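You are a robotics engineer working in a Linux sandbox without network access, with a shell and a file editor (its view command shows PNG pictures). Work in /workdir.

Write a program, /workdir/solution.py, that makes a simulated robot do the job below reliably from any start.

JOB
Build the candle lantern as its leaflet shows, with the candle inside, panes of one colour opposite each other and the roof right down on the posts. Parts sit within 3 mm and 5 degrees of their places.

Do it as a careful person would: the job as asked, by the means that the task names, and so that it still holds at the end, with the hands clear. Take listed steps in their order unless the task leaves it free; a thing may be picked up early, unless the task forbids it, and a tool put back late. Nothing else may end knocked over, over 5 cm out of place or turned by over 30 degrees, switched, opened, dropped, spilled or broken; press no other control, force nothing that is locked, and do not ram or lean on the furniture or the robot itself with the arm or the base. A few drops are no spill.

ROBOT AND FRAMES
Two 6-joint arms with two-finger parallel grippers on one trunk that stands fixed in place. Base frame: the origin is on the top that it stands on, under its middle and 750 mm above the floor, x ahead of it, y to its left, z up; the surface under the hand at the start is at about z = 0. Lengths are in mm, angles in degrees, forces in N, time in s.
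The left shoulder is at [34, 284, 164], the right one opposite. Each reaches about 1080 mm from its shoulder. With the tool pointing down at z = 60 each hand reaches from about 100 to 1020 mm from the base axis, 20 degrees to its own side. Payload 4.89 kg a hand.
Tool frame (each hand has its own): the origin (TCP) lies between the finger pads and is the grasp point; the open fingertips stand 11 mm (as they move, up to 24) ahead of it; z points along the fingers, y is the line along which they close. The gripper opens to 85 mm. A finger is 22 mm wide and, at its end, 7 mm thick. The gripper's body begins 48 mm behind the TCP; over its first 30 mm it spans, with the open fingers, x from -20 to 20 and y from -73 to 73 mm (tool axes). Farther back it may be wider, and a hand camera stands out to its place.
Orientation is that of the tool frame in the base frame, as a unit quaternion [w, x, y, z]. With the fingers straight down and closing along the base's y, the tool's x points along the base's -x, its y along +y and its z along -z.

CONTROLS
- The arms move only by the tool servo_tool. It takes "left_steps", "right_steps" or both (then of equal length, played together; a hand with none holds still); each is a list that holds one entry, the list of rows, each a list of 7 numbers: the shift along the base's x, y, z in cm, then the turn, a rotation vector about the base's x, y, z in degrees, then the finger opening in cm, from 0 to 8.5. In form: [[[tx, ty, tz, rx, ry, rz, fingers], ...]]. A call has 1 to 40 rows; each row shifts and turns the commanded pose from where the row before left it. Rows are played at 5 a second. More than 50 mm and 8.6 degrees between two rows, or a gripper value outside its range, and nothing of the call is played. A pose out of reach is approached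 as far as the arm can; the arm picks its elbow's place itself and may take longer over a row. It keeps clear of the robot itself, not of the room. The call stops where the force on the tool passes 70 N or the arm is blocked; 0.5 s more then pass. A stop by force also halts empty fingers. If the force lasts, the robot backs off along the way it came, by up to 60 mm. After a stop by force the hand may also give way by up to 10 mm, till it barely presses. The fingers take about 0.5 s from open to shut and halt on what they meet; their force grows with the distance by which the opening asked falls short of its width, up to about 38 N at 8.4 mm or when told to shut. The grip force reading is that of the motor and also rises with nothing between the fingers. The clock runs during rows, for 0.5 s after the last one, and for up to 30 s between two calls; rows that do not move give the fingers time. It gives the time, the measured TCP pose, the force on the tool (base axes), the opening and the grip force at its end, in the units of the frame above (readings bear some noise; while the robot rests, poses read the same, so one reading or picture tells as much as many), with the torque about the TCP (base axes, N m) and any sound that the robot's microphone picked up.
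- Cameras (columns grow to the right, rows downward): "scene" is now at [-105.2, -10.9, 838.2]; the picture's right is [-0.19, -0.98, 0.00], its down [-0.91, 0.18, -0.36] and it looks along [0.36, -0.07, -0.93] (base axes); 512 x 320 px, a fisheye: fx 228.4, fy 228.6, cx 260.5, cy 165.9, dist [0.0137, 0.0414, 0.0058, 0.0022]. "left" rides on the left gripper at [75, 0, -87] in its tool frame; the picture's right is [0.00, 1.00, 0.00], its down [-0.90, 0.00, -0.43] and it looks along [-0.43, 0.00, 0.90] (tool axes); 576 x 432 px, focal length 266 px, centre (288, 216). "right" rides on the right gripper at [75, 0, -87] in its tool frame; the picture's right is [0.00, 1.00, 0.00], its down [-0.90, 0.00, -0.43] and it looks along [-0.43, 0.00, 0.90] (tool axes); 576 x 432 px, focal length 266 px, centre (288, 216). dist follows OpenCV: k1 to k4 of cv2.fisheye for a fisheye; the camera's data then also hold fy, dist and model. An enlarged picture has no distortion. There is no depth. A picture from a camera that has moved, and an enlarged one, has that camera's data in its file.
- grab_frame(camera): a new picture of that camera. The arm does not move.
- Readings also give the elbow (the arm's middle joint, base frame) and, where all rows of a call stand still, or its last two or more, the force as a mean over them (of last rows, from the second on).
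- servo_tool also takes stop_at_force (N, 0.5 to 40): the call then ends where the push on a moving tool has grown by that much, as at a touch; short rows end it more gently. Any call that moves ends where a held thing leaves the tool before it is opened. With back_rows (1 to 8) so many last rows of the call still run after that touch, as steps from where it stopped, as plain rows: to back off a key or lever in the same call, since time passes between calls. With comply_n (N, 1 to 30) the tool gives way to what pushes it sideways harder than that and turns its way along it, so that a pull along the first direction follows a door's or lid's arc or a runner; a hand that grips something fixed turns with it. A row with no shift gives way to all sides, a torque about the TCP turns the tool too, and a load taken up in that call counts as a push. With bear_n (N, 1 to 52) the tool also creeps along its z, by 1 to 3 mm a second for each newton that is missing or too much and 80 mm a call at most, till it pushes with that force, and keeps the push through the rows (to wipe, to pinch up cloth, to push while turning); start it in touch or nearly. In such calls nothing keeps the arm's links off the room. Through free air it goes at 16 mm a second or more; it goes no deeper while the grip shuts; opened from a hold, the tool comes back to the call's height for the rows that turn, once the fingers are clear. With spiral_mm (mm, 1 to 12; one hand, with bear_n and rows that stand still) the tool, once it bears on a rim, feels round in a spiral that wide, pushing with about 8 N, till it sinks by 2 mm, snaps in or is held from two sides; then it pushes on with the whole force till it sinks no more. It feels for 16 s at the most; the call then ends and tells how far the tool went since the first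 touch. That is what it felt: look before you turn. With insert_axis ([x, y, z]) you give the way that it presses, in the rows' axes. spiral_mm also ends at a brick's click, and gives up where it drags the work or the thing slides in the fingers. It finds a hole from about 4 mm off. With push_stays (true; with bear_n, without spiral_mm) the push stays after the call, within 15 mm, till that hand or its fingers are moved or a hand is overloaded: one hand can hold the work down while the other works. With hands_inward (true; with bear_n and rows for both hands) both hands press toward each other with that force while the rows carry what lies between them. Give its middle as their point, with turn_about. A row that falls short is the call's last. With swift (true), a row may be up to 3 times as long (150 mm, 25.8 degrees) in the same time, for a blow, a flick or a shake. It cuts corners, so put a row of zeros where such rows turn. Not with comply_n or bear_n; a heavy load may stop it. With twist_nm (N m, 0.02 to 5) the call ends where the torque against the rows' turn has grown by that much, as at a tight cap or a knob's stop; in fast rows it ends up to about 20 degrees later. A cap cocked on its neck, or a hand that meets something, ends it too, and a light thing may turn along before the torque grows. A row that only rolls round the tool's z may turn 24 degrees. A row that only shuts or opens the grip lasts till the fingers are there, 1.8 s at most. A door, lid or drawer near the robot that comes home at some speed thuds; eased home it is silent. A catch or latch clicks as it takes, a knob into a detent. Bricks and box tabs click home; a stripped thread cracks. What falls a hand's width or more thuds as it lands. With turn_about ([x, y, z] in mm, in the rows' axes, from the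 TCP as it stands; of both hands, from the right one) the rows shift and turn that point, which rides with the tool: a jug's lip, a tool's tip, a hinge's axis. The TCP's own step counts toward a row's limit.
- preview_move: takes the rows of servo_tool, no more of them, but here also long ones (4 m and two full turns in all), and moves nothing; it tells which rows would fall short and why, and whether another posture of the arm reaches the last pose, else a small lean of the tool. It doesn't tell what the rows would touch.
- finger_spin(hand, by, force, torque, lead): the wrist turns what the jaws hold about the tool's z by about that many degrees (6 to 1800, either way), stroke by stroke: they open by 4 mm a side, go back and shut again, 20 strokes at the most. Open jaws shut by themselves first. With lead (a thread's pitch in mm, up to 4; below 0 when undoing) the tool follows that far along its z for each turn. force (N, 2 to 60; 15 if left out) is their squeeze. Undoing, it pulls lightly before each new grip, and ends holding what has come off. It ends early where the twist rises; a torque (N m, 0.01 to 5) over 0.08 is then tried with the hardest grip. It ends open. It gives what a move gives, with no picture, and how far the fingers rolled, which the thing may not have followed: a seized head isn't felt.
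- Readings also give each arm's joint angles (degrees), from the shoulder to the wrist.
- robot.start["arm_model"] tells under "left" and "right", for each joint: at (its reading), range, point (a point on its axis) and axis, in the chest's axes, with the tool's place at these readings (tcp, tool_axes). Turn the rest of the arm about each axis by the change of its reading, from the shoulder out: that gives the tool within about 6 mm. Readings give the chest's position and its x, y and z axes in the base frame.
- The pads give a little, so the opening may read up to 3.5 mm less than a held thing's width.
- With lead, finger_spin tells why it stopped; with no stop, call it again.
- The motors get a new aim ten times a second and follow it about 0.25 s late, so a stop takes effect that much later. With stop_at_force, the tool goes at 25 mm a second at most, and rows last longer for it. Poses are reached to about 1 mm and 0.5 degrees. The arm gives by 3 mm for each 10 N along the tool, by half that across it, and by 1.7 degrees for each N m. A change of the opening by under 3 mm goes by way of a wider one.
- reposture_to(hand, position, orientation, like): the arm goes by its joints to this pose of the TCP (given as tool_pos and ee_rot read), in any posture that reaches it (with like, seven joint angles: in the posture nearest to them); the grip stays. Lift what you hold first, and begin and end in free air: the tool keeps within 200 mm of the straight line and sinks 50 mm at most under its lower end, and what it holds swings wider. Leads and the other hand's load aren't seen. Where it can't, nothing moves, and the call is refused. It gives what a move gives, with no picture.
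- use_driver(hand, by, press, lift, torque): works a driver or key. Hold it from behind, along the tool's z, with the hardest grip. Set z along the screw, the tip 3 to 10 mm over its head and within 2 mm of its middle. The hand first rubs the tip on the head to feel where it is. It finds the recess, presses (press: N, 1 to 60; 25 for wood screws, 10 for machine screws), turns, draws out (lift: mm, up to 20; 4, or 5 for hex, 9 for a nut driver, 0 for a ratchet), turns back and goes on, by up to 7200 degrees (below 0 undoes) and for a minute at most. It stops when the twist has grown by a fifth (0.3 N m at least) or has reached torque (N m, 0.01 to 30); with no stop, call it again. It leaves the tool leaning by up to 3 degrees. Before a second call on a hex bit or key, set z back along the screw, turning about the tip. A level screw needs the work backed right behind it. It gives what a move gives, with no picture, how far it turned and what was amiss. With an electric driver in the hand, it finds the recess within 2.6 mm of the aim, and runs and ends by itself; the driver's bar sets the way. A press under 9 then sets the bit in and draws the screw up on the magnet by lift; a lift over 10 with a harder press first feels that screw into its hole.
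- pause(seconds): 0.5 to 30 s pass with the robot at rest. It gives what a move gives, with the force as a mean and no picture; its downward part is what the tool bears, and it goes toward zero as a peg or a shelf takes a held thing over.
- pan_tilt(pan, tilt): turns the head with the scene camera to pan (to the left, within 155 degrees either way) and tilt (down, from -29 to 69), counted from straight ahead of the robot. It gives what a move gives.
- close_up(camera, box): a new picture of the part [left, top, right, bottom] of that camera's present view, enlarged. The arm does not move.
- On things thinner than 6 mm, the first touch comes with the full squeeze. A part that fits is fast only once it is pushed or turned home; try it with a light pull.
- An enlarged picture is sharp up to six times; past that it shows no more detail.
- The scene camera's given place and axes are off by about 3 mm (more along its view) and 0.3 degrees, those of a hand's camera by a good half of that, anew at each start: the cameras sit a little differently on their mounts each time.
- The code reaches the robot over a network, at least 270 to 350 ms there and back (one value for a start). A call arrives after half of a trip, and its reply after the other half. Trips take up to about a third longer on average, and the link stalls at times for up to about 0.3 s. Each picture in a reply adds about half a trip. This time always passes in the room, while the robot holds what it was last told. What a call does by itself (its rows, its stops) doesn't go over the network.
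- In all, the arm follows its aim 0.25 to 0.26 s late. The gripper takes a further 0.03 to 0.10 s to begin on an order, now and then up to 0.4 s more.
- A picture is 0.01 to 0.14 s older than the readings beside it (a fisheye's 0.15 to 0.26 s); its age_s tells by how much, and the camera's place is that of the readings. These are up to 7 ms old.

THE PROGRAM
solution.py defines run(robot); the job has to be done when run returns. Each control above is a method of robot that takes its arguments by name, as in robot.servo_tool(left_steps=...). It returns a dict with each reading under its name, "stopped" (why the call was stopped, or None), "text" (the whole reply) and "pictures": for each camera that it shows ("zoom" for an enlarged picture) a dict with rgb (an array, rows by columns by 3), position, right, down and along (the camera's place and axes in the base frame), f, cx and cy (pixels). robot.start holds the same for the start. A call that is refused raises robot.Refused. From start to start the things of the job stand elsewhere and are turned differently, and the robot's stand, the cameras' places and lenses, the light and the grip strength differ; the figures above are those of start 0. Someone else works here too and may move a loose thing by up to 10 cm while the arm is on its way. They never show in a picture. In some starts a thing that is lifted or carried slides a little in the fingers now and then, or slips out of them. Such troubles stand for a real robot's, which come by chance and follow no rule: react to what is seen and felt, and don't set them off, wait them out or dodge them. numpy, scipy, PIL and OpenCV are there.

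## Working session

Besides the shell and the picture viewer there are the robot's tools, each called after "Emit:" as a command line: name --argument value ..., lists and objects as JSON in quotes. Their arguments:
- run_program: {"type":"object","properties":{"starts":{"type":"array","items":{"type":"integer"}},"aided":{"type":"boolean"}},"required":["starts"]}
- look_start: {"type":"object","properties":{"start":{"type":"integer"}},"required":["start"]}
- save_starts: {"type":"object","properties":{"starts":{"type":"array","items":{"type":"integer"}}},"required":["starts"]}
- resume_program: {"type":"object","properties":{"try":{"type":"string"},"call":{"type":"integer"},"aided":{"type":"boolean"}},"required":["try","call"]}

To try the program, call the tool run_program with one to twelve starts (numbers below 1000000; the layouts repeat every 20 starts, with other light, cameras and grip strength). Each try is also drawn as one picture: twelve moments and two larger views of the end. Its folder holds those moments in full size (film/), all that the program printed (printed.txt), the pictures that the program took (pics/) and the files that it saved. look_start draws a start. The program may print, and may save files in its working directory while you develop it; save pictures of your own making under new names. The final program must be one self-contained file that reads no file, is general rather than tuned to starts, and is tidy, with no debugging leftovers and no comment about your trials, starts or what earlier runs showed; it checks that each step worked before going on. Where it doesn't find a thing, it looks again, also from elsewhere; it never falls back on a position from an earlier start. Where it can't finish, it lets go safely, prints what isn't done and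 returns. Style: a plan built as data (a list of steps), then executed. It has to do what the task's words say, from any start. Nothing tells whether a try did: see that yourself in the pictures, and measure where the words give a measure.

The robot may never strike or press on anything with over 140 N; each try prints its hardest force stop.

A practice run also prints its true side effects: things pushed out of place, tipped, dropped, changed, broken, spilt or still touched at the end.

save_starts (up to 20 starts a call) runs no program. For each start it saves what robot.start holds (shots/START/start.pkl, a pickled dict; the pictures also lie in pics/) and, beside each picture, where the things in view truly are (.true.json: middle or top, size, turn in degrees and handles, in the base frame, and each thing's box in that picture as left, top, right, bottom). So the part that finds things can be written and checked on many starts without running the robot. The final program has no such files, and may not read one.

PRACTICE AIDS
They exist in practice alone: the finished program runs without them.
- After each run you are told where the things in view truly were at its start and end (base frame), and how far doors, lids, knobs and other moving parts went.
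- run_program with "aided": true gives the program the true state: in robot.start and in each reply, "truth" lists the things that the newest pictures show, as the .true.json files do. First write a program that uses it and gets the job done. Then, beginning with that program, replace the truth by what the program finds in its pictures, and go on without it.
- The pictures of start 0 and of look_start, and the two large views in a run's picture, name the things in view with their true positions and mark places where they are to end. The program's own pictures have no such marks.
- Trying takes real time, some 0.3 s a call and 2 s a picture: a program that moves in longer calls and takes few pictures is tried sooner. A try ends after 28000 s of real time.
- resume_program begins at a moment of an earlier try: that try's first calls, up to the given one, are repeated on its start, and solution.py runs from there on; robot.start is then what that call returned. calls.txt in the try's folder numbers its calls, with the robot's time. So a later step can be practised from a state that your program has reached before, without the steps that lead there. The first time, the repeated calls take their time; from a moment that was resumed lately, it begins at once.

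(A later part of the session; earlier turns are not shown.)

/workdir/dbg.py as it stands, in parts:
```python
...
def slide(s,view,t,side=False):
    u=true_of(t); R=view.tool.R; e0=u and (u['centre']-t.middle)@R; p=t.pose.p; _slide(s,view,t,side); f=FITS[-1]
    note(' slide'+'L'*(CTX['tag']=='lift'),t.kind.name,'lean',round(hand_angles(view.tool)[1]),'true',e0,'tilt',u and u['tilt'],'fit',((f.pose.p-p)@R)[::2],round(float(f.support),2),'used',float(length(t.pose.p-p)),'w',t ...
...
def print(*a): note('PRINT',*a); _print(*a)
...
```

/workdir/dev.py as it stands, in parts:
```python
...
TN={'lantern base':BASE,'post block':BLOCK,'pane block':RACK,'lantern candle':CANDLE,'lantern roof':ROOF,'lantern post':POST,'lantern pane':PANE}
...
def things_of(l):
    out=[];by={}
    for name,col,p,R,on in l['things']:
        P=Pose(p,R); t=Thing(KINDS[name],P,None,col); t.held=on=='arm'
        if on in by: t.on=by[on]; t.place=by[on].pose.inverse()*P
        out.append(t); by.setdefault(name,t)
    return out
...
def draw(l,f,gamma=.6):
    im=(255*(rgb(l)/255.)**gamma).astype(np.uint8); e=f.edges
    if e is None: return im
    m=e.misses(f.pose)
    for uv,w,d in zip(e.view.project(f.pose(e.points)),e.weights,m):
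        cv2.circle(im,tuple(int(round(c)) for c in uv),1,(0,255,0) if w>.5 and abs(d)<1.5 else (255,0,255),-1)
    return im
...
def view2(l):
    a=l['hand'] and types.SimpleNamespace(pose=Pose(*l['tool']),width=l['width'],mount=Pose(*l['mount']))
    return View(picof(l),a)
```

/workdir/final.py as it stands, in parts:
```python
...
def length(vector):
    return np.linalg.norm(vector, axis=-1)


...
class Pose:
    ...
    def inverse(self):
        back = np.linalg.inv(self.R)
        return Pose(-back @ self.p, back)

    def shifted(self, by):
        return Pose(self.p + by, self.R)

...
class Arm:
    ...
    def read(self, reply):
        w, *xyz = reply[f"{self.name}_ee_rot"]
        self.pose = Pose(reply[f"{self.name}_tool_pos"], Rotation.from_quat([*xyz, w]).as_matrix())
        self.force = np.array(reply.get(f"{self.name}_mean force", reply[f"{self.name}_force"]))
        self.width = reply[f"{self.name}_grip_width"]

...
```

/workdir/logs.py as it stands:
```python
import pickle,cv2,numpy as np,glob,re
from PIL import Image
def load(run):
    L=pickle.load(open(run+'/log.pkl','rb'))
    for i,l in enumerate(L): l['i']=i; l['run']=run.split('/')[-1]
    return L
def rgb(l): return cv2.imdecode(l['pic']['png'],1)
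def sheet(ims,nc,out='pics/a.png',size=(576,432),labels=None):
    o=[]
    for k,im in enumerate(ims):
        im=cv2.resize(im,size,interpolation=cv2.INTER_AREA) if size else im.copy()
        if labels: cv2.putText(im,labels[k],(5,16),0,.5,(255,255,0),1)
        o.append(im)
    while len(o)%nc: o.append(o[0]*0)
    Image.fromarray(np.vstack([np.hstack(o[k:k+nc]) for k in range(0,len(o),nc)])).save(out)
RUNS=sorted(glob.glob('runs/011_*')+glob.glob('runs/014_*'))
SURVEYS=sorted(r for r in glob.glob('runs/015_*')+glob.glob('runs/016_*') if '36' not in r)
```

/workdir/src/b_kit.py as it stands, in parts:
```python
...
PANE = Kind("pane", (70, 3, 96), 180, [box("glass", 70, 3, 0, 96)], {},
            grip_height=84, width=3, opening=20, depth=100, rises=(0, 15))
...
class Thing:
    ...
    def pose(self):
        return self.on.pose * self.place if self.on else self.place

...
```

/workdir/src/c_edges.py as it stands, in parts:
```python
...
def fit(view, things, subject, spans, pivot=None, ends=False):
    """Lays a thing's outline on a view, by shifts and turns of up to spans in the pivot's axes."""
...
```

Emit:
run_program --starts '[101,111,118,110,112,114,115,119,120,122,123,127]' --aided true

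```text
start 101: the program ran to its end; ended at 741 s after 456 calls; force stops 0; side effects: none; picture: runs/023_start101/film.png
truly, at the start (base frame, mm): lantern base middle [224.0, -156.0, 14.0], turned 69.0 degrees; lantern post middle [409.0, 88.0, 69.0], turned -99.0 degrees; lantern post middle [418.0, 148.0, 69.0], turned -99.0 degrees; lantern post middle [359.0, 157.0, 69.0], turned -99.0 degrees; lantern post middle [349.0, 98.0, 69.0], turned -99.0 degrees; lantern pane middle [325.0, -327.0, 56.0], turned -67.0 degrees; lantern pane middle [280.0, -345.0, 56.0], turned -67.0 degrees; lantern candle middle [22.0, -205.0, 28.0], turned -174.0 degrees; lantern roof middle [244.0, 40.0, 32.0], turned -174.0 degrees; lantern leaflet middle [509.0, -206.0, 133.0], turned -81.0 degrees; post block middle [384.0, 123.0, 14.0], turned -99.0 degrees; wick rod middle [319.0, 316.0, 71.0], turned 90.0 degrees; wick rod middle [263.0, 318.0, 71.0], turned 90.0 degrees; pane block middle [258.0, -355.0, 13.0], turned -67.0 degrees; wick rod middle [317.0, 372.0, 71.0], turned 90.0 degrees
truly, at the end (base frame, mm): lantern base middle [224.0, -156.0, 14.0], turned 69.0 degrees; lantern post middle [172.0, -179.0, 69.0], turned 160.0 degrees; lantern post middle [247.0, -208.0, 69.0], turned -112.0 degrees; lantern post middle [201.0, -105.0, 69.0], turned -111.0 degrees; lantern post middle [276.0, -133.0, 69.0], turned -111.0 degrees; lantern pane middle [187.0, -142.0, 76.0], turned -111.0 degrees; lantern candle middle [225.0, -156.0, 51.0], turned 160.0 degrees; lantern roof middle [224.0, -156.0, 152.0], turned 159.0 degrees; wick rod middle [319.0, 316.0, 71.0], turned 90.0 degrees; wick rod middle [317.0, 372.0, 71.0], turned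 90.0 degrees; wick rod middle [263.0, 318.0, 71.0], turned 90.0 degrees; wick rod middle [261.0, 372.0, 71.0], turned 90.0 degrees; lantern leaflet middle [509.0, -206.0, 133.0], turned -81.0 degrees; pane block middle [293.0, -342.0, 13.0], turned -68.0 degrees; rod block middle [290.0, 345.0, 20.0], turned -90.0 degrees; post block middle [384.0, 122.0, 14.0], turned -99.0 degrees
amber pane 1 between the posts: no arm had room for it
The lantern is built.

start 111: the program ran to its end; ended at 683 s after 374 calls; force stops 0; side effects: none; picture: runs/023_start111/film.png
truly, at the start (base frame, mm): lantern base middle [219.0, -89.0, 14.0], turned -140.0 degrees; lantern post middle [355.0, 76.0, 69.0], turned -93.0 degrees; lantern post middle [358.0, 136.0, 69.0], turned -93.0 degrees; lantern post middle [298.0, 140.0, 69.0], turned -93.0 degrees; lantern post middle [295.0, 80.0, 69.0], turned -93.0 degrees; lantern pane middle [226.0, -261.0, 56.0], turned -89.0 degrees; lantern pane middle [274.0, -260.0, 56.0], turned -89.0 degrees; lantern pane middle [370.0, -258.0, 56.0], turned -89.0 degrees; lantern pane middle [322.0, -259.0, 56.0], turned -89.0 degrees; lantern candle middle [119.0, -227.0, 28.0], turned -38.0 degrees; lantern roof middle [170.0, 167.0, 32.0], turned -106.0 degrees; lantern leaflet middle [516.0, -86.0, 133.0], turned -88.0 degrees; post block middle [327.0, 108.0, 14.0], turned -93.0 degrees; pane block middle [298.0, -260.0, 13.0], turned -89.0 degrees
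truly, at the end (base frame, mm): lantern base middle [219.0, -89.0, 14.0], turned -140.0 degrees; lantern post middle [214.0, -146.0, 69.0], turned -141.0 degrees; lantern post middle [162.0, -84.0, 69.0], turned -139.0 degrees; lantern post middle [224.0, -33.0, 69.0], turned -140.0 degrees; lantern post middle [275.0, -94.0, 69.0], turned -140.0 degrees; lantern pane middle [192.0, -59.0, 76.0], turned 40.0 degrees; lantern pane middle [249.0, -63.0, 76.0], turned 130.0 degrees; lantern pane middle [244.0, -120.0, 76.0], turned -140.0 degrees; lantern candle middle [218.0, -90.0, 51.0], turned 8.0 degrees; lantern roof middle [218.0, -90.0, 152.0], turned -140.0 degrees; pane block middle [298.0, -260.0, 13.0], turned -89.0 degrees; lantern leaflet middle [516.0, -86.0, 133.0], turned -88.0 degrees; post block middle [326.0, 108.0, 14.0], turned -93.0 degrees
The lantern is built.

start 118: the program ran to its end; ended at 674 s after 393 calls; force stops 0; side effects: none; picture: runs/023_start118/film.png
truly, at the start (base frame, mm): lantern base middle [370.0, 15.0, 14.0], turned -39.0 degrees; lantern post middle [462.0, 156.0, 69.0], turned -98.0 degrees; lantern post middle [470.0, 216.0, 69.0], turned -98.0 degrees; lantern post middle [411.0, 224.0, 69.0], turned -98.0 degrees; lantern post middle [402.0, 165.0, 69.0], turned -98.0 degrees; lantern pane middle [260.0, -264.0, 56.0], turned -74.0 degrees; lantern pane middle [306.0, -250.0, 56.0], turned -74.0 degrees; lantern pane middle [398.0, -223.0, 56.0], turned -74.0 degrees; lantern pane middle [352.0, -237.0, 56.0], turned -74.0 degrees; lantern candle middle [349.0, -121.0, 28.0], turned -49.0 degrees; lantern roof middle [144.0, 96.0, 32.0], turned 20.0 degrees; lantern leaflet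 middle [635.0, 55.0, 133.0], turned -91.0 degrees; post block middle [436.0, 190.0, 14.0], turned -98.0 degrees; wick rod middle [419.0, 416.0, 71.0], turned 90.0 degrees; wick rod middle [363.0, 418.0, 71.0], turned 90.0 degrees; wick rod middle [417.0, 472.0, 71.0], turned 90.0 degrees
truly, at the end (base frame, mm): lantern base middle [370.0, 15.0, 14.0], turned -39.0 degrees; lantern post middle [376.0, -41.0, 69.0], turned -130.0 degrees; lantern post middle [426.0, 21.0, 69.0], turned -129.0 degrees; lantern post middle [364.0, 71.0, 69.0], turned -130.0 degrees; lantern post middle [314.0, 9.0, 69.0], turned -129.0 degrees; lantern pane middle [339.0, 40.0, 76.0], turned 51.0 degrees; lantern pane middle [345.0, -16.0, 76.0], turned -39.0 degrees; lantern pane middle [401.0, -11.0, 76.0], turned 51.0 degrees; lantern pane middle [395.0, 46.0, 76.0], turned -39.0 degrees; lantern candle middle [370.0, 15.0, 51.0], turned -28.0 degrees; lantern roof middle [371.0, 16.0, 152.0], turned 51.0 degrees; wick rod middle [419.0, 416.0, 71.0], turned 90.0 degrees; wick rod middle [363.0, 418.0, 71.0], turned 90.0 degrees; wick rod middle [417.0, 472.0, 71.0], turned 90.0 degrees; wick rod middle [361.0, 472.0, 71.0], turned 90.0 degrees; lantern leaflet middle [635.0, 55.0, 133.0], turned -91.0 degrees
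candle into the round recess: the candle has moved
The lantern is built.

start 110: the program ran to its end; ended at 712 s after 408 calls; force stops 0; side effects: none; picture: runs/023_start110/film.png
truly, at the start (base frame, mm): lantern base middle [264.0, -40.0, 14.0], turned -60.0 degrees; lantern post middle [286.0, 106.0, 69.0], turned -88.0 degrees; lantern post middle [283.0, 166.0, 69.0], turned -88.0 degrees; lantern post middle [223.0, 164.0, 69.0], turned -88.0 degrees; lantern post middle [226.0, 104.0, 69.0], turned -88.0 degrees; lantern pane middle [174.0, -242.0, 56.0], turned -97.0 degrees; lantern pane middle [221.0, -248.0, 56.0], turned -97.0 degrees; lantern pane middle [317.0, -259.0, 56.0], turned -97.0 degrees; lantern pane middle [269.0, -253.0, 56.0], turned -97.0 degrees; lantern candle middle [80.0, -68.0, 28.0], turned 102.0 degrees; lantern roof middle [55.0, 129.0, 32.0], turned 166.0 degrees; lantern leaflet middle [473.0, -30.0, 133.0], turned -93.0 degrees; pane block middle [245.0, -250.0, 13.0], turned -97.0 degrees; post block middle [254.0, 135.0, 14.0], turned -88.0 degrees
truly, at the end (base frame, mm): lantern base middle [264.0, -40.0, 14.0], turned -60.0 degrees; lantern post middle [249.0, -95.0, 69.0], turned -149.0 degrees; lantern post middle [209.0, -25.0, 69.0], turned -151.0 degrees; lantern post middle [278.0, 15.0, 69.0], turned -150.0 degrees; lantern post middle [319.0, -54.0, 69.0], turned -59.0 degrees; lantern pane middle [244.0, -6.0, 76.0], turned 30.0 degrees; lantern pane middle [298.0, -20.0, 76.0], turned 120.0 degrees; lantern pane middle [284.0, -74.0, 76.0], turned -150.0 degrees; lantern pane middle [229.0, -60.0, 76.0], turned -60.0 degrees; lantern candle middle [264.0, -40.0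, 51.0], turned 11.0 degrees; lantern roof middle [264.0, -41.0, 152.0], turned 120.0 degrees; lantern leaflet middle [473.0, -30.0, 133.0], turned -93.0 degrees; post block middle [255.0, 135.0, 14.0], turned -88.0 degrees; pane block middle [245.0, -250.0, 13.0], turned -97.0 degrees
candle into the round recess: the candle slid in the fingers
The lantern is built.

start 112: the program ran to its end; ended at 712 s after 407 calls; force stops 0; side effects: none; picture: runs/023_start112/film.png
truly, at the start (base frame, mm): lantern base middle [369.0, -26.0, 14.0], turned -123.0 degrees; lantern post middle [403.0, 194.0, 69.0], turned -87.0 degrees; lantern post middle [399.0, 253.0, 69.0], turned -87.0 degrees; lantern post middle [340.0, 250.0, 69.0], turned -87.0 degrees; lantern post middle [343.0, 190.0, 69.0], turned -87.0 degrees; lantern pane middle [256.0, -265.0, 56.0], turned -86.0 degrees; lantern pane middle [303.0, -261.0, 56.0], turned -86.0 degrees; lantern pane middle [399.0, -254.0, 56.0], turned -86.0 degrees; lantern pane middle [351.0, -258.0, 56.0], turned -86.0 degrees; lantern candle middle [122.0, -96.0, 28.0], turned -124.0 degrees; lantern roof middle [87.0, 136.0, 32.0], turned 121.0 degrees; lantern leaflet middle [597.0, -59.0, 133.0], turned -92.0 degrees; post block middle [371.0, 222.0, 14.0], turned -87.0 degrees; wick rod middle [369.0, 416.0, 71.0], turned 90.0 degrees; wick rod middle [367.0, 472.0, 71.0], turned 90.0 degrees; pane block middle [327.0, -259.0, 13.0], turned -86.0 degrees
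truly, at the end (base frame, mm): lantern base middle [369.0, -26.0, 14.0], turned -123.0 degrees; lantern post middle [380.0, -82.0, 69.0], turned -124.0 degrees; lantern post middle [424.0, -15.0, 69.0], turned -123.0 degrees; lantern post middle [357.0, 29.0, 69.0], turned -123.0 degrees; lantern post middle [313.0, -38.0, 69.0], turned -123.0 degrees; lantern pane middle [335.0, -5.0, 76.0], turned 57.0 degrees; lantern pane middle [346.0, -60.0, 76.0], turned -33.0 degrees; lantern pane middle [402.0, -49.0, 76.0], turned 57.0 degrees; lantern pane middle [392.0, 7.0, 76.0], turned -33.0 degrees; lantern candle middle [368.0, -26.0, 51.0], turned -105.0 degrees; lantern roof middle [370.0, -26.0, 152.0], turned 147.0 degrees; lantern leaflet middle [597.0, -59.0, 133.0], turned -92.0 degrees; pane block middle [326.0, -260.0, 13.0], turned -85.0 degrees; post block middle [371.0, 222.0, 14.0], turned -86.0 degrees
post 1 into a corner socket: the post slid in the fingers
The lantern is built.

start 114: the program ran to its end; ended at 651 s after 385 calls; force stops 0; side effects: none; picture: runs/023_start114/film.png
truly, at the start (base frame, mm): lantern base middle [394.0, -44.0, 14.0], turned 171.0 degrees; lantern post middle [451.0, 122.0, 69.0], turned -93.0 degrees; lantern post middle [455.0, 182.0, 69.0], turned -93.0 degrees; lantern post middle [395.0, 185.0, 69.0], turned -93.0 degrees; lantern post middle [392.0, 125.0, 69.0], turned -93.0 degrees; lantern pane middle [236.0, -220.0, 56.0], turned -87.0 degrees; lantern pane middle [284.0, -217.0, 56.0], turned -87.0 degrees; lantern pane middle [380.0, -213.0, 56.0], turned -87.0 degrees; lantern pane middle [332.0, -215.0, 56.0], turned -87.0 degrees; lantern candle middle [283.0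, -120.0, 28.0], turned 62.0 degrees; lantern roof middle [207.0, 38.0, 32.0], turned 132.0 degrees; lantern leaflet middle [612.0, -38.0, 133.0], turned -89.0 degrees; post block middle [423.0, 154.0, 14.0], turned -93.0 degrees; wick rod middle [363.0, 418.0, 71.0], turned 90.0 degrees; rod block middle [390.0, 445.0, 20.0], turned -90.0 degrees; pane block middle [308.0, -216.0, 13.0], turned -87.0 degrees
truly, at the end (base frame, mm): lantern base middle [394.0, -44.0, 14.0], turned 171.0 degrees; lantern post middle [427.0, -90.0, 69.0], turned -99.0 degrees; lantern post middle [348.0, -77.0, 69.0], turned -99.0 degrees; lantern post middle [361.0, 2.0, 69.0], turned -99.0 degrees; lantern post middle [440.0, -11.0, 69.0], turned -99.0 degrees; lantern pane middle [354.0, -37.0, 76.0], turned -99.0 degrees; lantern pane middle [387.0, -84.0, 76.0], turned 171.0 degrees; lantern pane middle [434.0, -50.0, 76.0], turned -100.0 degrees; lantern pane middle [401.0, -5.0, 76.0], turned 171.0 degrees; lantern candle middle [393.0, -43.0, 51.0], turned -1.0 degrees; lantern roof middle [395.0, -45.0, 152.0], turned 81.0 degrees; wick rod middle [419.0, 416.0, 71.0], turned 90.0 degrees; wick rod middle [363.0, 418.0, 71.0], turned 90.0 degrees; lantern leaflet middle [612.0, -38.0, 133.0], turned -89.0 degrees; wick rod middle [361.0, 472.0, 71.0], turned 90.0 degrees; pane block middle [307.0, -216.0, 13.0], turned -87.0 degrees
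The lantern is built.

start 115: the program ran to its end; ended at 671 s after 388 calls; force stops 0; side effects: none; picture: runs/023_start115/film.png
truly, at the start (base frame, mm): lantern base middle [373.0, -24.0, 14.0], turned -100.0 degrees; lantern post middle [464.0, 116.0, 69.0], turned -83.0 degrees; lantern post middle [457.0, 175.0, 69.0], turned -83.0 degrees; lantern post middle [398.0, 169.0, 69.0], turned -83.0 degrees; lantern post middle [405.0, 109.0, 69.0], turned -83.0 degrees; lantern pane middle [261.0, -257.0, 56.0], turned -88.0 degrees; lantern pane middle [309.0, -255.0, 56.0], turned -88.0 degrees; lantern pane middle [405.0, -252.0, 56.0], turned -88.0 degrees; lantern pane middle [357.0, -254.0, 56.0], turned -88.0 degrees; lantern candle middle [215.0, -26.0, 28.0], turned -67.0 degrees; lantern roof middle [189.0, 146.0, 32.0], turned 103.0 degrees; wick rod middle [419.0, 416.0, 71.0], turned 90.0 degrees; post block middle [431.0, 142.0, 14.0], turned -83.0 degrees; lantern leaflet middle [620.0, -23.0, 133.0], turned -87.0 degrees; wick rod middle [417.0, 472.0, 71.0], turned 90.0 degrees; wick rod middle [363.0, 418.0, 71.0], turned 90.0 degrees
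truly, at the end (base frame, mm): lantern base middle [373.0, -24.0, 14.0], turned -100.0 degrees; lantern post middle [405.0, -70.0, 69.0], turned -101.0 degrees; lantern post middle [326.0, -56.0, 69.0], turned -100.0 degrees; lantern post middle [340.0, 23.0, 69.0], turned -100.0 degrees; lantern post middle [419.0, 8.0, 69.0], turned -100.0 degrees; lantern pane middle [333.0, -18.0, 76.0], turned -100.0 degrees; lantern pane middle [365.0, -63.0, 76.0], turned 170.0 degrees; lantern pane middle [411.0, -32.0, 76.0], turned 80.0 degrees; lantern candle middle [372.0, -24.0, 51.0], turned -54.0 degrees; lantern roof middle [373.0, -25.0, 152.0], turned 79.0 degrees; wick rod middle [419.0, 416.0, 71.0], turned 90.0 degrees; wick rod middle [363.0, 418.0, 71.0], turned 90.0 degrees; wick rod middle [361.0, 472.0, 71.0], turned 90.0 degrees; lantern leaflet middle [620.0, -23.0, 133.0], turned -87.0 degrees; post block middle [431.0, 142.0, 14.0], turned -83.0 degrees; pane block middle [332.0, -255.0, 13.0], turned -88.0 degrees
The lantern is built.

start 119: the program ran to its end; ended at 687 s after 386 calls; force stops 0; side effects: none; picture: runs/023_start119/film.png
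truly, at the start (base frame, mm): lantern base middle [406.0, -39.0, 14.0], turned -124.0 degrees; lantern post middle [421.0, 199.0, 69.0], turned -114.0 degrees; lantern post middle [446.0, 254.0, 69.0], turned -114.0 degrees; lantern post middle [391.0, 279.0, 69.0], turned -114.0 degrees; lantern post middle [366.0, 224.0, 69.0], turned -114.0 degrees; lantern pane middle [246.0, -250.0, 56.0], turned -69.0 degrees; lantern pane middle [291.0, -233.0, 56.0], turned -69.0 degrees; lantern pane middle [381.0, -199.0, 56.0], turned -69.0 degrees; lantern pane middle [336.0, -216.0, 56.0], turned -69.0 degrees; lantern candle middle [275.0, -37.0, 28.0], turned 75.0 degrees; lantern roof middle [184.0, 164.0, 32.0], turned 76.0 degrees; wick rod middle [363.0, 418.0, 71.0], turned 90.0 degrees; lantern leaflet middle [629.0, 107.0, 133.0], turned -89.0 degrees; wick rod middle [361.0, 472.0, 71.0], turned 90.0 degrees; post block middle [406.0, 239.0, 14.0], turned -114.0 degrees; rod block middle [390.0, 445.0, 20.0], turned -90.0 degrees
truly, at the end (base frame, mm): lantern base middle [406.0, -39.0, 14.0], turned -124.0 degrees; lantern post middle [418.0, -94.0, 69.0], turned -124.0 degrees; lantern post middle [462.0, -28.0, 69.0], turned -124.0 degrees; lantern post middle [395.0, 16.0, 69.0], turned -124.0 degrees; lantern post middle [351.0, -50.0, 69.0], turned -124.0 degrees; lantern pane middle [373.0, -17.0, 76.0], turned 57.0 degrees; lantern pane middle [385.0, -72.0, 76.0], turned -34.0 degrees; lantern pane middle [440.0, -61.0, 76.0], turned 56.0 degrees; lantern pane middle [429.0, -6.0, 76.0], turned -34.0 degrees; lantern candle middle [406.0, -38.0, 51.0], turned 66.0 degrees; lantern roof middle [406.0, -39.0, 152.0], turned 56.0 degrees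; lantern leaflet middle [629.0, 107.0, 133.0], turned -89.0 degrees; pane block middle [313.0, -225.0, 13.0], turned -69.0 degrees; post block middle [406.0, 239.0, 14.0], turned -114.0 degrees
The lantern is built.

start 120: the program ran to its end; ended at 664 s after 378 calls; force stops 0; side effects: none; picture: runs/023_start120/film.png
truly, at the start (base frame, mm): lantern base middle [313.0, -35.0, 14.0], turned 158.0 degrees; lantern post middle [357.0, 99.0, 69.0], turned -91.0 degrees; lantern post middle [358.0, 159.0, 69.0], turned -91.0 degrees; lantern post middle [298.0, 159.0, 69.0], turned -91.0 degrees; lantern post middle [297.0, 99.0, 69.0], turned -91.0 degrees; lantern pane middle [177.0, -305.0, 56.0], turned -82.0 degrees; lantern pane middle [225.0, -298.0, 56.0], turned -82.0 degrees; lantern pane middle [320.0, -286.0, 56.0], turned -82.0 degrees; lantern pane middle [272.0, -292.0, 56.0], turned -82.0 degrees; lantern candle middle [188.0, -136.0, 28.0], turned -6.0 degrees; lantern roof middle [154.0, 138.0, 32.0], turned 171.0 degrees; lantern leaflet middle [595.0, -35.0, 133.0], turned -89.0 degrees; post block middle [328.0, 129.0, 14.0], turned -91.0 degrees; pane block middle [248.0, -295.0, 13.0], turned -82.0 degrees; rod block middle [340.0, 395.0, 20.0], turned -90.0 degrees
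truly, at the end (base frame, mm): lantern base middle [313.0, -35.0, 14.0], turned 158.0 degrees; lantern post middle [336.0, -87.0, 69.0], turned -112.0 degrees; lantern post middle [262.0, -57.0, 69.0], turned -111.0 degrees; lantern post middle [291.0, 17.0, 69.0], turned -112.0 degrees; lantern post middle [366.0, -13.0, 69.0], turned -112.0 degrees; lantern pane middle [276.0, -21.0, 76.0], turned 68.0 degrees; lantern candle middle [313.0, -35.0, 51.0], turned -22.0 degrees; lantern roof middle [313.0, -35.0, 152.0], turned 68.0 degrees; wick rod middle [369.0, 366.0, 71.0], turned 90.0 degrees; wick rod middle [367.0, 422.0, 71.0], turned 90.0 degrees; wick rod middle [313.0, 368.0, 71.0], turned 90.0 degrees; wick rod middle [311.0, 422.0, 71.0], turned 90.0 degrees; post block middle [328.0, 129.0, 14.0], turned -91.0 degrees; lantern leaflet middle [595.0, -35.0, 133.0], turned -89.0 degrees; rod block middle [340.0, 395.0, 20.0], turned -90.0 degrees; pane block middle [248.0, -295.0, 13.0], turned -82.0 degrees
The lantern is built.

start 122: the program ran to its end; ended at 641 s after 370 calls; force stops 0; side effects: none; picture: runs/023_start122/film.png
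truly, at the start (base frame, mm): lantern base middle [387.0, -57.0, 14.0], turned 111.0 degrees; lantern post middle [402.0, 104.0, 69.0], turned -80.0 degrees; lantern post middle [392.0, 163.0, 69.0], turned -80.0 degrees; lantern post middle [333.0, 153.0, 69.0], turned -80.0 degrees; lantern post middle [343.0, 94.0, 69.0], turned -80.0 degrees; lantern pane middle [310.0, -305.0, 56.0], turned -116.0 degrees; lantern pane middle [353.0, -326.0, 56.0], turned -116.0 degrees; lantern pane middle [440.0, -367.0, 56.0], turned -116.0 degrees; lantern pane middle [397.0, -347.0, 56.0], turned -116.0 degrees; lantern candle middle [200.0, -170.0, 28.0], turned 65.0 degrees; lantern roof middle [174.0, 33.0, 32.0], turned 38.0 degrees; lantern leaflet middle [610.0, -52.0, 133.0], turned -88.0 degrees; wick rod middle [419.0, 316.0, 71.0], turned 90.0 degrees; wick rod middle [363.0, 318.0, 71.0], turned 90.0 degrees; post block middle [367.0, 128.0, 14.0], turned -80.0 degrees; wick rod middle [417.0, 372.0, 71.0], turned 90.0 degrees
truly, at the end (base frame, mm): lantern base middle [387.0, -57.0, 14.0], turned 111.0 degrees; lantern post middle [439.0, -80.0, 69.0], turned -69.0 degrees; lantern post middle [336.0, -34.0, 69.0], turned -69.0 degrees; lantern post middle [364.0, -109.0, 69.0], turned -69.0 degrees; lantern post middle [410.0, -6.0, 69.0], turned -69.0 degrees; lantern pane middle [350.0, -71.0, 76.0], turned 111.0 degrees; lantern candle middle [387.0, -57.0, 51.0], turned 61.0 degrees; lantern roof middle [388.0, -57.0, 152.0], turned 21.0 degrees; wick rod middle [419.0, 316.0, 71.0], turned 90.0 degrees; wick rod middle [417.0, 372.0, 71.0], turned 90.0 degrees; wick rod middle [363.0, 318.0, 71.0], turned 90.0 degrees; wick rod middle [361.0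, 372.0, 71.0], turned 90.0 degrees; lantern leaflet middle [610.0, -52.0, 133.0], turned -88.0 degrees; rod block middle [390.0, 345.0, 20.0], turned -90.0 degrees; post block middle [367.0, 129.0, 14.0], turned -81.0 degrees; thumb nut middle [270.0, 370.0, 8.0], turned 90.0 degrees
The lantern is built.

start 123: the program ran to its end; ended at 673 s after 377 calls; force stops 0; side effects: none; picture: runs/023_start123/film.png
truly, at the start (base frame, mm): lantern base middle [170.0, 19.0, 14.0], turned 77.0 degrees; lantern post middle [348.0, 179.0, 69.0], turned -85.0 degrees; lantern post middle [343.0, 239.0, 69.0], turned -85.0 degrees; lantern post middle [283.0, 234.0, 69.0], turned -85.0 degrees; lantern post middle [288.0, 174.0, 69.0], turned -85.0 degrees; lantern pane middle [171.0, -254.0, 56.0], turned -69.0 degrees; lantern pane middle [216.0, -236.0, 56.0], turned -69.0 degrees; lantern pane middle [305.0, -202.0, 56.0], turned -69.0 degrees; lantern pane middle [261.0, -219.0, 56.0], turned -69.0 degrees; lantern candle middle [51.0, -165.0, 28.0], turned 172.0 degrees; lantern roof middle [174.0, 211.0, 32.0], turned 80.0 degrees; lantern leaflet middle [463.0, -86.0, 133.0], turned -91.0 degrees; post block middle [315.0, 206.0, 14.0], turned -85.0 degrees; wick rod middle [269.0, 416.0, 71.0], turned 90.0 degrees; wick rod middle [267.0, 472.0, 71.0], turned 90.0 degrees; wick rod middle [213.0, 418.0, 71.0], turned 90.0 degrees
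truly, at the end (base frame, mm): lantern base middle [170.0, 19.0, 14.0], turned 77.0 degrees; lantern post middle [140.0, 67.0, 69.0], turned -104.0 degrees; lantern post middle [218.0, 49.0, 69.0], turned -103.0 degrees; lantern post middle [121.0, -10.0, 69.0], turned -104.0 degrees; lantern post middle [199.0, -29.0, 69.0], turned -103.0 degrees; lantern pane middle [209.0, 9.0, 76.0], turned -103.0 degrees; lantern pane middle [159.0, -20.0, 76.0], turned -14.0 degrees; lantern pane middle [131.0, 28.0, 76.0], turned 77.0 degrees; lantern pane middle [179.0, 57.0, 76.0], turned -13.0 degrees; lantern candle middle [169.0, 19.0, 51.0], turned 156.0 degrees; lantern roof middle [169.0, 19.0, 152.0], turned -13.0 degrees; lantern leaflet middle [463.0, -86.0, 133.0], turned -91.0 degrees; post block middle [315.0, 207.0, 14.0], turned -85.0 degrees; pane block middle [238.0, -228.0, 13.0], turned -69.0 degrees
candle into the round recess: the candle has moved
The lantern is built.

start 127: the program ran to its end; ended at 665 s after 389 calls; force stops 0; side effects: none; picture: runs/023_start127/film.png
truly, at the start (base frame, mm): lantern base middle [284.0, -32.0, 14.0], turned 49.0 degrees; lantern post middle [413.0, 101.0, 69.0], turned -112.0 degrees; lantern post middle [436.0, 156.0, 69.0], turned -112.0 degrees; lantern post middle [380.0, 179.0, 69.0], turned -112.0 degrees; lantern post middle [358.0, 123.0, 69.0], turned -112.0 degrees; lantern pane middle [288.0, -209.0, 56.0], turned -125.0 degrees; lantern pane middle [328.0, -237.0, 56.0], turned -125.0 degrees; lantern pane middle [407.0, -292.0, 56.0], turned -125.0 degrees; lantern pane middle [367.0, -264.0, 56.0], turned -125.0 degrees; lantern candle middle [160.0, -69.0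, 28.0], turned -28.0 degrees; lantern roof middle [143.0, 151.0, 32.0], turned -58.0 degrees; lantern leaflet middle [585.0, -56.0, 133.0], turned -92.0 degrees; post block middle [397.0, 140.0, 14.0], turned -112.0 degrees; pane block middle [348.0, -251.0, 13.0], turned -125.0 degrees
truly, at the end (base frame, mm): lantern base middle [284.0, -32.0, 14.0], turned 49.0 degrees; lantern post middle [288.0, -88.0, 69.0], turned -131.0 degrees; lantern post middle [341.0, -28.0, 69.0], turned -131.0 degrees; lantern post middle [280.0, 25.0, 69.0], turned -131.0 degrees; lantern post middle [228.0, -36.0, 69.0], turned -131.0 degrees; lantern pane middle [314.0, -57.0, 76.0], turned -131.0 degrees; lantern pane middle [311.0, -1.0, 76.0], turned 139.0 degrees; lantern pane middle [254.0, -6.0, 76.0], turned -131.0 degrees; lantern pane middle [258.0, -63.0, 76.0], turned 139.0 degrees; lantern candle middle [284.0, -31.0, 51.0], turned -51.0 degrees; lantern roof middle [285.0, -31.0, 152.0], turned -131.0 degrees; wick rod middle [369.0, 416.0, 71.0], turned 90.0 degrees; wick rod middle [313.0, 418.0, 71.0], turned 90.0 degrees; wick rod middle [367.0, 472.0, 71.0], turned 90.0 degrees; wick rod middle [311.0, 472.0, 71.0], turned 90.0 degrees; post block middle [397.0, 140.0, 14.0], turned -112.0 degrees
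The lantern is built.
```

```bash
cd /workdir; cat > t28.py <<'EOF'
import glob,re,numpy as np,sys
for f in sorted(glob.glob(f'runs/{sys.argv[1]}_*/notes.txt')):
    out=[];n=0;lo={}
    for line in open(f):
        if 'TAKE' in line: n+=1; k=0
        m=re.search(r't=(\d+)\]  slide(L?) (\w+) lean (\S+) true \[(.*?)\] tilt (\S+) fit \[(.*?)\] (\S+) used (\S+)',line)
        if m:
            k+=1; tr=np.array(m[5].split(),float)
            if abs(tr).max()>2.2 or float(m[9])>0 or float(m[8])<.46: out.append(f"#{n}.{k}{m[2]} {m[3]} {tr} t{m[6]} fit[{m[7]}] {m[8]} used {m[9]}")
        elif re.search('JAM|STOPP|Trace|Error|PRINT(?! The lantern is)',line): out.append(line.strip()[:140])
        m=re.search(r'track (\w+) +(\w+) \[(\S+), (\S+)\].*err \[(.*?)\]',line)
        if m:
            lo['tr']=min(lo.get('tr',1),max(float(m[3]),float(m[4]))); lo['te']=max(lo.get('te',0),np.hypot(*np.array(m[5].split(),float)[:2]).round(1))
        m=re.search(r'confirm +(\w+) (\S+) (\S+)',line)
        if m and float(m[2])>.1: lo['cf']=min(lo.get('cf',1),float(m[2])); lo['cm']=max(lo.get('cm',0),float(m[3]))
        m=re.search(r'check (\w+) (\S+) \[(.*?)\] err \[(.*?)\]',line)
        if m:
            lo['ck']=min(lo.get('ck',1),float(m[2])); lo['cz']=max(lo.get('cz',0),float(m[3].split()[2]))
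            if m[1]=='roof': lo['roof']=float(np.hypot(*np.array(m[4].split(),float)[:2]).round(1))
    print(f.split('/')[1][4:],n,' '.join(f'{k}={v}' for k,v in lo.items()),''.join('\n     '+o for o in out))
EOF
python3 t28.py 023
```

```text
start101 11 tr=0.75 te=1.3 cf=0.8 cm=0.8 ck=0.9 cz=4.1 roof=0.3 
     #1.3 candle [ 0.1  0.1 -0.2] t0 fit[0.  1.5] 0.7 used 1.5
     [48 t=416] PRINT amber pane 1 between the posts: no arm had room for it
     #7.2 pane [ 0.1 -0.   3.3] t1 fit[0.  3.1] 1.0 used 3.1
     #8.1L pane [ 0.8 -0.3 16.3] t0 fit[0.  0.3] 0.0 used 0.0
     #8.2 pane [ 0.9 -0.2 26.2] t0 fit[-0.  27.4] 1.0 used 27.4
     #8.3 pane [ 0.9 -0.  -1.6] t0 fit[0.  2.1] 1.0 used 2.1
     #9.2 pane [ 0.  -0.2  4.7] t0 fit[0.  5.9] 1.0 used 5.9
start110 11 tr=0.77 te=1.0 cf=0.8 cm=1.0 ck=0.7 cz=2.2 roof=0.7 
     #1.1L candle [-0.2 -0.4 24.7] t0 fit[-0.  21.7] 0.6 used 21.7
     [14 t=92] PRINT candle into the round recess: the candle slid in the fingers
     #2.2 candle [ 0.4 -0.1  3.9] t0 fit[-0.   1.6] 0.6 used 1.6
     #2.3 candle [0.5 0.2 7.8] t0 fit[-0.   5.9] 0.6 used 5.9
     #8.2 pane [-0.1 -0.6  5.5] t0 fit[-0.   6.2] 1.0 used 6.2
start111 10 tr=0.78 te=0.9 cf=0.8 cm=1.0 ck=0.8 cz=2.6 roof=0.9 
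     #4.1L post [ 0.5 -0.2 23. ] t0 fit[ 0.  -6.2] 0.8 used 0.0
     #4.2 post [ 1.1  0.1 22.3] t0 fit[-0.  22.2] 1.0 used 22.2
start112 11 tr=0.8 te=1.1 cf=0.6 cm=0.7 ck=0.9 cz=3.1 roof=1.4 
     #1.2 candle [ 1.4 -0.4  1.4] t1 fit[0.  2.5] 0.7 used 2.5
     #2.1L post [ 0.7  0.3 23.9] t0 fit[-0.  24.8] 1.0 used 24.8
     [21 t=152] PRINT post 1 into a corner socket: the post slid in the fingers
start114 10 tr=0.77 te=1.0 cf=0.8 cm=0.8 ck=0.9 cz=1.9 roof=1.1 
start115 10 tr=0.73 te=1.2 cf=0.7 cm=0.7 ck=0.8 cz=4.1 roof=0.9 
     [30 t=229]  JAM post [ 1.4 -0.6 18.2] [ 0.4  0.1 -0.6]
start118 11 tr=0.77 te=0.9 cf=0.6 cm=0.8 ck=0.8 cz=4.5 roof=1.4 
     [12 t=75] PRINT candle into the round recess: the candle has moved
     #7.2 pane [0.6 0.2 6.3] t0 fit[0. 7.] 1.0 used 7.0
start119 10 tr=0.77 te=1.2 cf=0.7 cm=1.5 ck=0.8 cz=2.4 roof=0.5 
     #1.1L candle [-0.2 -0.2 -0.2] t0 fit[-0.  -2.9] 0.4 used 0.0
start120 10 tr=0.72 te=1.3 cf=0.6 cm=1.1 ck=0.9 cz=1.5 roof=0.3 
start122 10 tr=0.75 te=0.9 cf=0.7 cm=1.3 ck=0.8 cz=4.5 roof=0.9 
start123 11 tr=0.8 te=1.4 cf=0.6 cm=0.9 ck=0.9 cz=2.6 roof=0.3 
     [12 t=83] PRINT candle into the round recess: the candle has moved
     #8.1L pane [ 0.1  0.8 24.2] t1 fit[ 0.  14.7] 0.0 used 0.0
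     #8.2 pane [ 0.2 -0.  24. ] t0 fit[-0.  26.4] 1.0 used 26.4
     #9.3 pane [0.3 0.5 2.9] t0 fit[0. 4.] 1.0 used 4.0
     #10.2 pane [0.5 0.3 3.6] t0 fit[-0.   5.4] 1.0 used 5.4
start127 10 tr=0.77 te=1.4 cf=0.7 cm=1.2 ck=0.8 cz=3.6 roof=1.1 
     #9.2 pane [-0.2  0.6  5.7] t0 fit[0.  5.7] 1.0 used 5.7
```

```bash
cd /workdir; cat > t29.py <<'EOF'
exec(open('dev.py').read())
ims=[]; lab=[]
for r,k in(('101',7),('111',3),('123',6),('119',0),('101',8),('112',1)):
    L=load('runs/023_start'+r); l=[l for l in L if l['tag']=='lift'][k-(r=='101')]
    T=things_of(l); part=[t for t in T if t.held][0]; v=view2(l)
    f=fit(v,T,part,[0,0,28,0,0,0],v.tool,ends=part.kind is PANE)
    ims.append(draw(l,f)); lab.append(f"{r} {l['i']} {(v.tool.inverse()(f.pose.p)-v.tool.inverse()(part.pose.p))[2]:.1f} {f.support:.2f} {len(f.edges.points) if f.edges else 0}")
sheet(ims,3,size=(480,360),labels=lab)
EOF
python3 t29.py
```

```text
(no output)
```

View /workdir/pics/a.png

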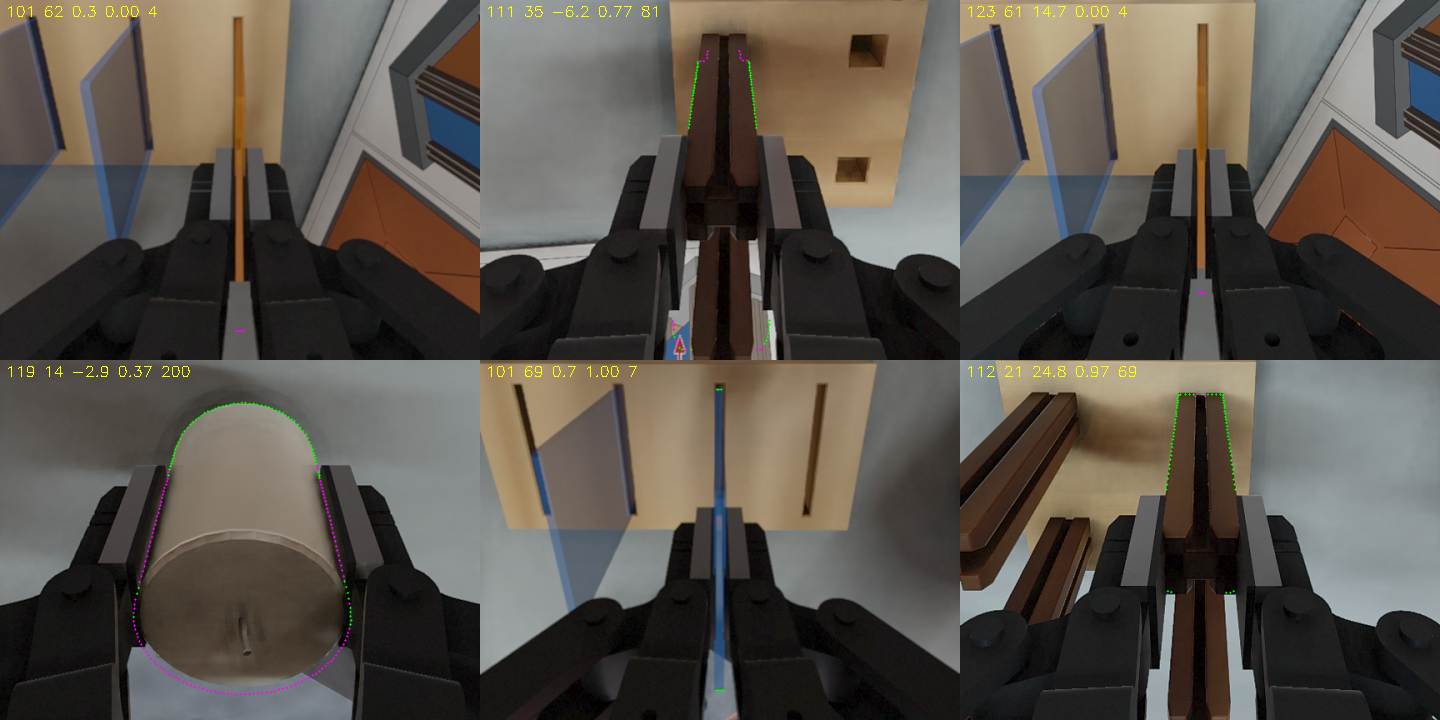

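```bash
cd /workdir; cat > t30.py <<'EOF'
exec(open('dev.py').read())
import sys
R=sorted(glob.glob('runs/023_*')+glob.glob('runs/019_start110')+glob.glob('runs/019_start117'))[int(sys.argv[1])::2]
res=[]
for r in R:
    for l in load(r):
        if l['tag'] not in('lift','put'): continue
        T=things_of(l); part=[t for t in T if t.held][0]; v=view2(l)
        c=[u for u in l['truth'] if TN.get(u['name']) is part.kind]
        if not c: continue
        u=min(c,key=lambda u:length(u['centre']-part.middle)); true=((u['centre']-part.middle)@v.tool.R)[2]
        kept=part.place; row={}
        for ends in (True,False):
            if not ends and part.kind is PANE: row[ends]=row[True]; continue
            F=[]
            for s in range(0,31,6):
                part.place=kept.shifted(v.tool.R[:,2]*s); f=fit(v,T,part,[0,0,3.5,0,0,0],v.tool,ends=ends)
                F.append((((f.pose.p-kept.p)@v.tool.R)[2],float(f.support),len(f.edges.points) if f.edges else 0))
            part.place=kept; row[ends]=F
        res.append((l['run'][-3:],l['i'],l['tag'],part.kind.name,part.colour,true,row))
pickle.dump(res,open(f'/tmp/slide{sys.argv[1]}.pkl','wb'))
EOF
time (OMP_NUM_THREADS=1 python3 t30.py 0 &  OMP_NUM_THREADS=1 python3 t30.py 1; wait)
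cat > t31.py <<'EOF'
import pickle,numpy as np
res=sum((pickle.load(open(f'/tmp/slide{k}.pkl','rb')) for k in(0,1)),[])
for ends in(True,False):
    D={}
    for run,i,tag,kind,col,true,row in res:
        F=row[ends]; k=max(range(len(F)),key=lambda k:F[k][1]-0.004*F[k][0]*(F[k][0]>0)); s,sup,n=F[k]
        D.setdefault(kind,[]).append((s-true,sup))
        if (abs(s-true)>3.2 or sup<.46) and (ends or kind!='pane'): print(ends,run,i,tag,kind,col,round(true,1),[(round(float(a)),round(b,1),c) for a,b,c in F])
    for k,v in D.items(): v=np.array(v); print(' ==',ends,k,len(v),np.percentile(v[:,0],[0,5,50,95,100]).round(1),np.percentile(v[:,1],[0,5,50]).round(2))
EOF
python3 t31.py
```

```text
True 110 14 put candle  20.5 [(-2, 0.1, 80), (6, 0.0, 78), (16, 0.5, 70), (17, 0.5, 68), (24, 0.1, 64), (29, 0.1, 64)]
True 110 15 put candle  3.1 [(-1, 0.6, 78), (2, 0.5, 78), (12, 0.1, 73), (16, 0.1, 66), (24, 0.0, 40), (29, 0.1, 40)]
True 110 50 put pane amber 17.2 [(-1, 0.2, 6), (14, 0.5, 5), (14, 0.5, 5), (18, 0.5, 5), (22, 0.3, 5), (30, 0.0, 5)]
True 101 64 put pane amber -1.6 [(2, 0.8, 5), (2, 1.0, 5), (3, 0.5, 5), (18, 0.0, 5), (24, 0.0, 3), (30, 0.0, 3)]
True 111 63 lift pane blue -0.1 [(0, 0.7, 7), (9, 0.8, 4), (9, 0.9, 7), (17, 0.8, 4), (21, 0.0, 4), (28, 0.0, 3)]
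True 111 65 put pane blue 0.0 [(0, 0.5, 6), (8, 0.2, 5), (13, 0.3, 5), (20, 0.7, 5), (24, 0.8, 5), (30, 0.0, 3)]
True 110 14 lift candle  24.7 [(-2, 0.1, 130), (7, 0.0, 120), (16, 0.2, 114), (21, 0.5, 110), (22, 0.5, 110), (29, 0.0, 98)]
 == True candle 41 [-3.6 -3.2 -1.   0.7  1.7] [0.5  0.5  0.56]
 == True post 165 [-2.3 -1.9 -0.9  0.4  1.3] [0.72 0.87 1.  ]
 == True pane 160 [-3.6 -0.9  0.3  1.3 24.1] [0.5 0.5 1. ]
 == True roof 40 [-1.  -0.7  0.3  1.4  1.7] [0.52 0.52 0.63]
False 119 14 lift candle  -0.2 [(-1, 0.4, 197), (7, 0.2, 184), (12, 0.2, 176), (18, 0.2, 164), (25, 0.2, 160), (30, 0.2, 148)]
 == False candle 41 [-3.2 -2.7 -0.7  1.4  1.8] [0.44 0.51 0.6 ]
 == False post 165 [-2.2 -1.8 -0.9  0.3  1.2] [0.71 0.83 0.97]
 == False pane 160 [-3.6 -0.9  0.3  1.3 24.1] [0.5 0.5 1. ]
 == False roof 40 [-1.2 -1.  -0.1  0.5  0.8] [0.57 0.58 0.74]
real	1m48.553s
user	3m21.116s
sys	0m1.061s
```

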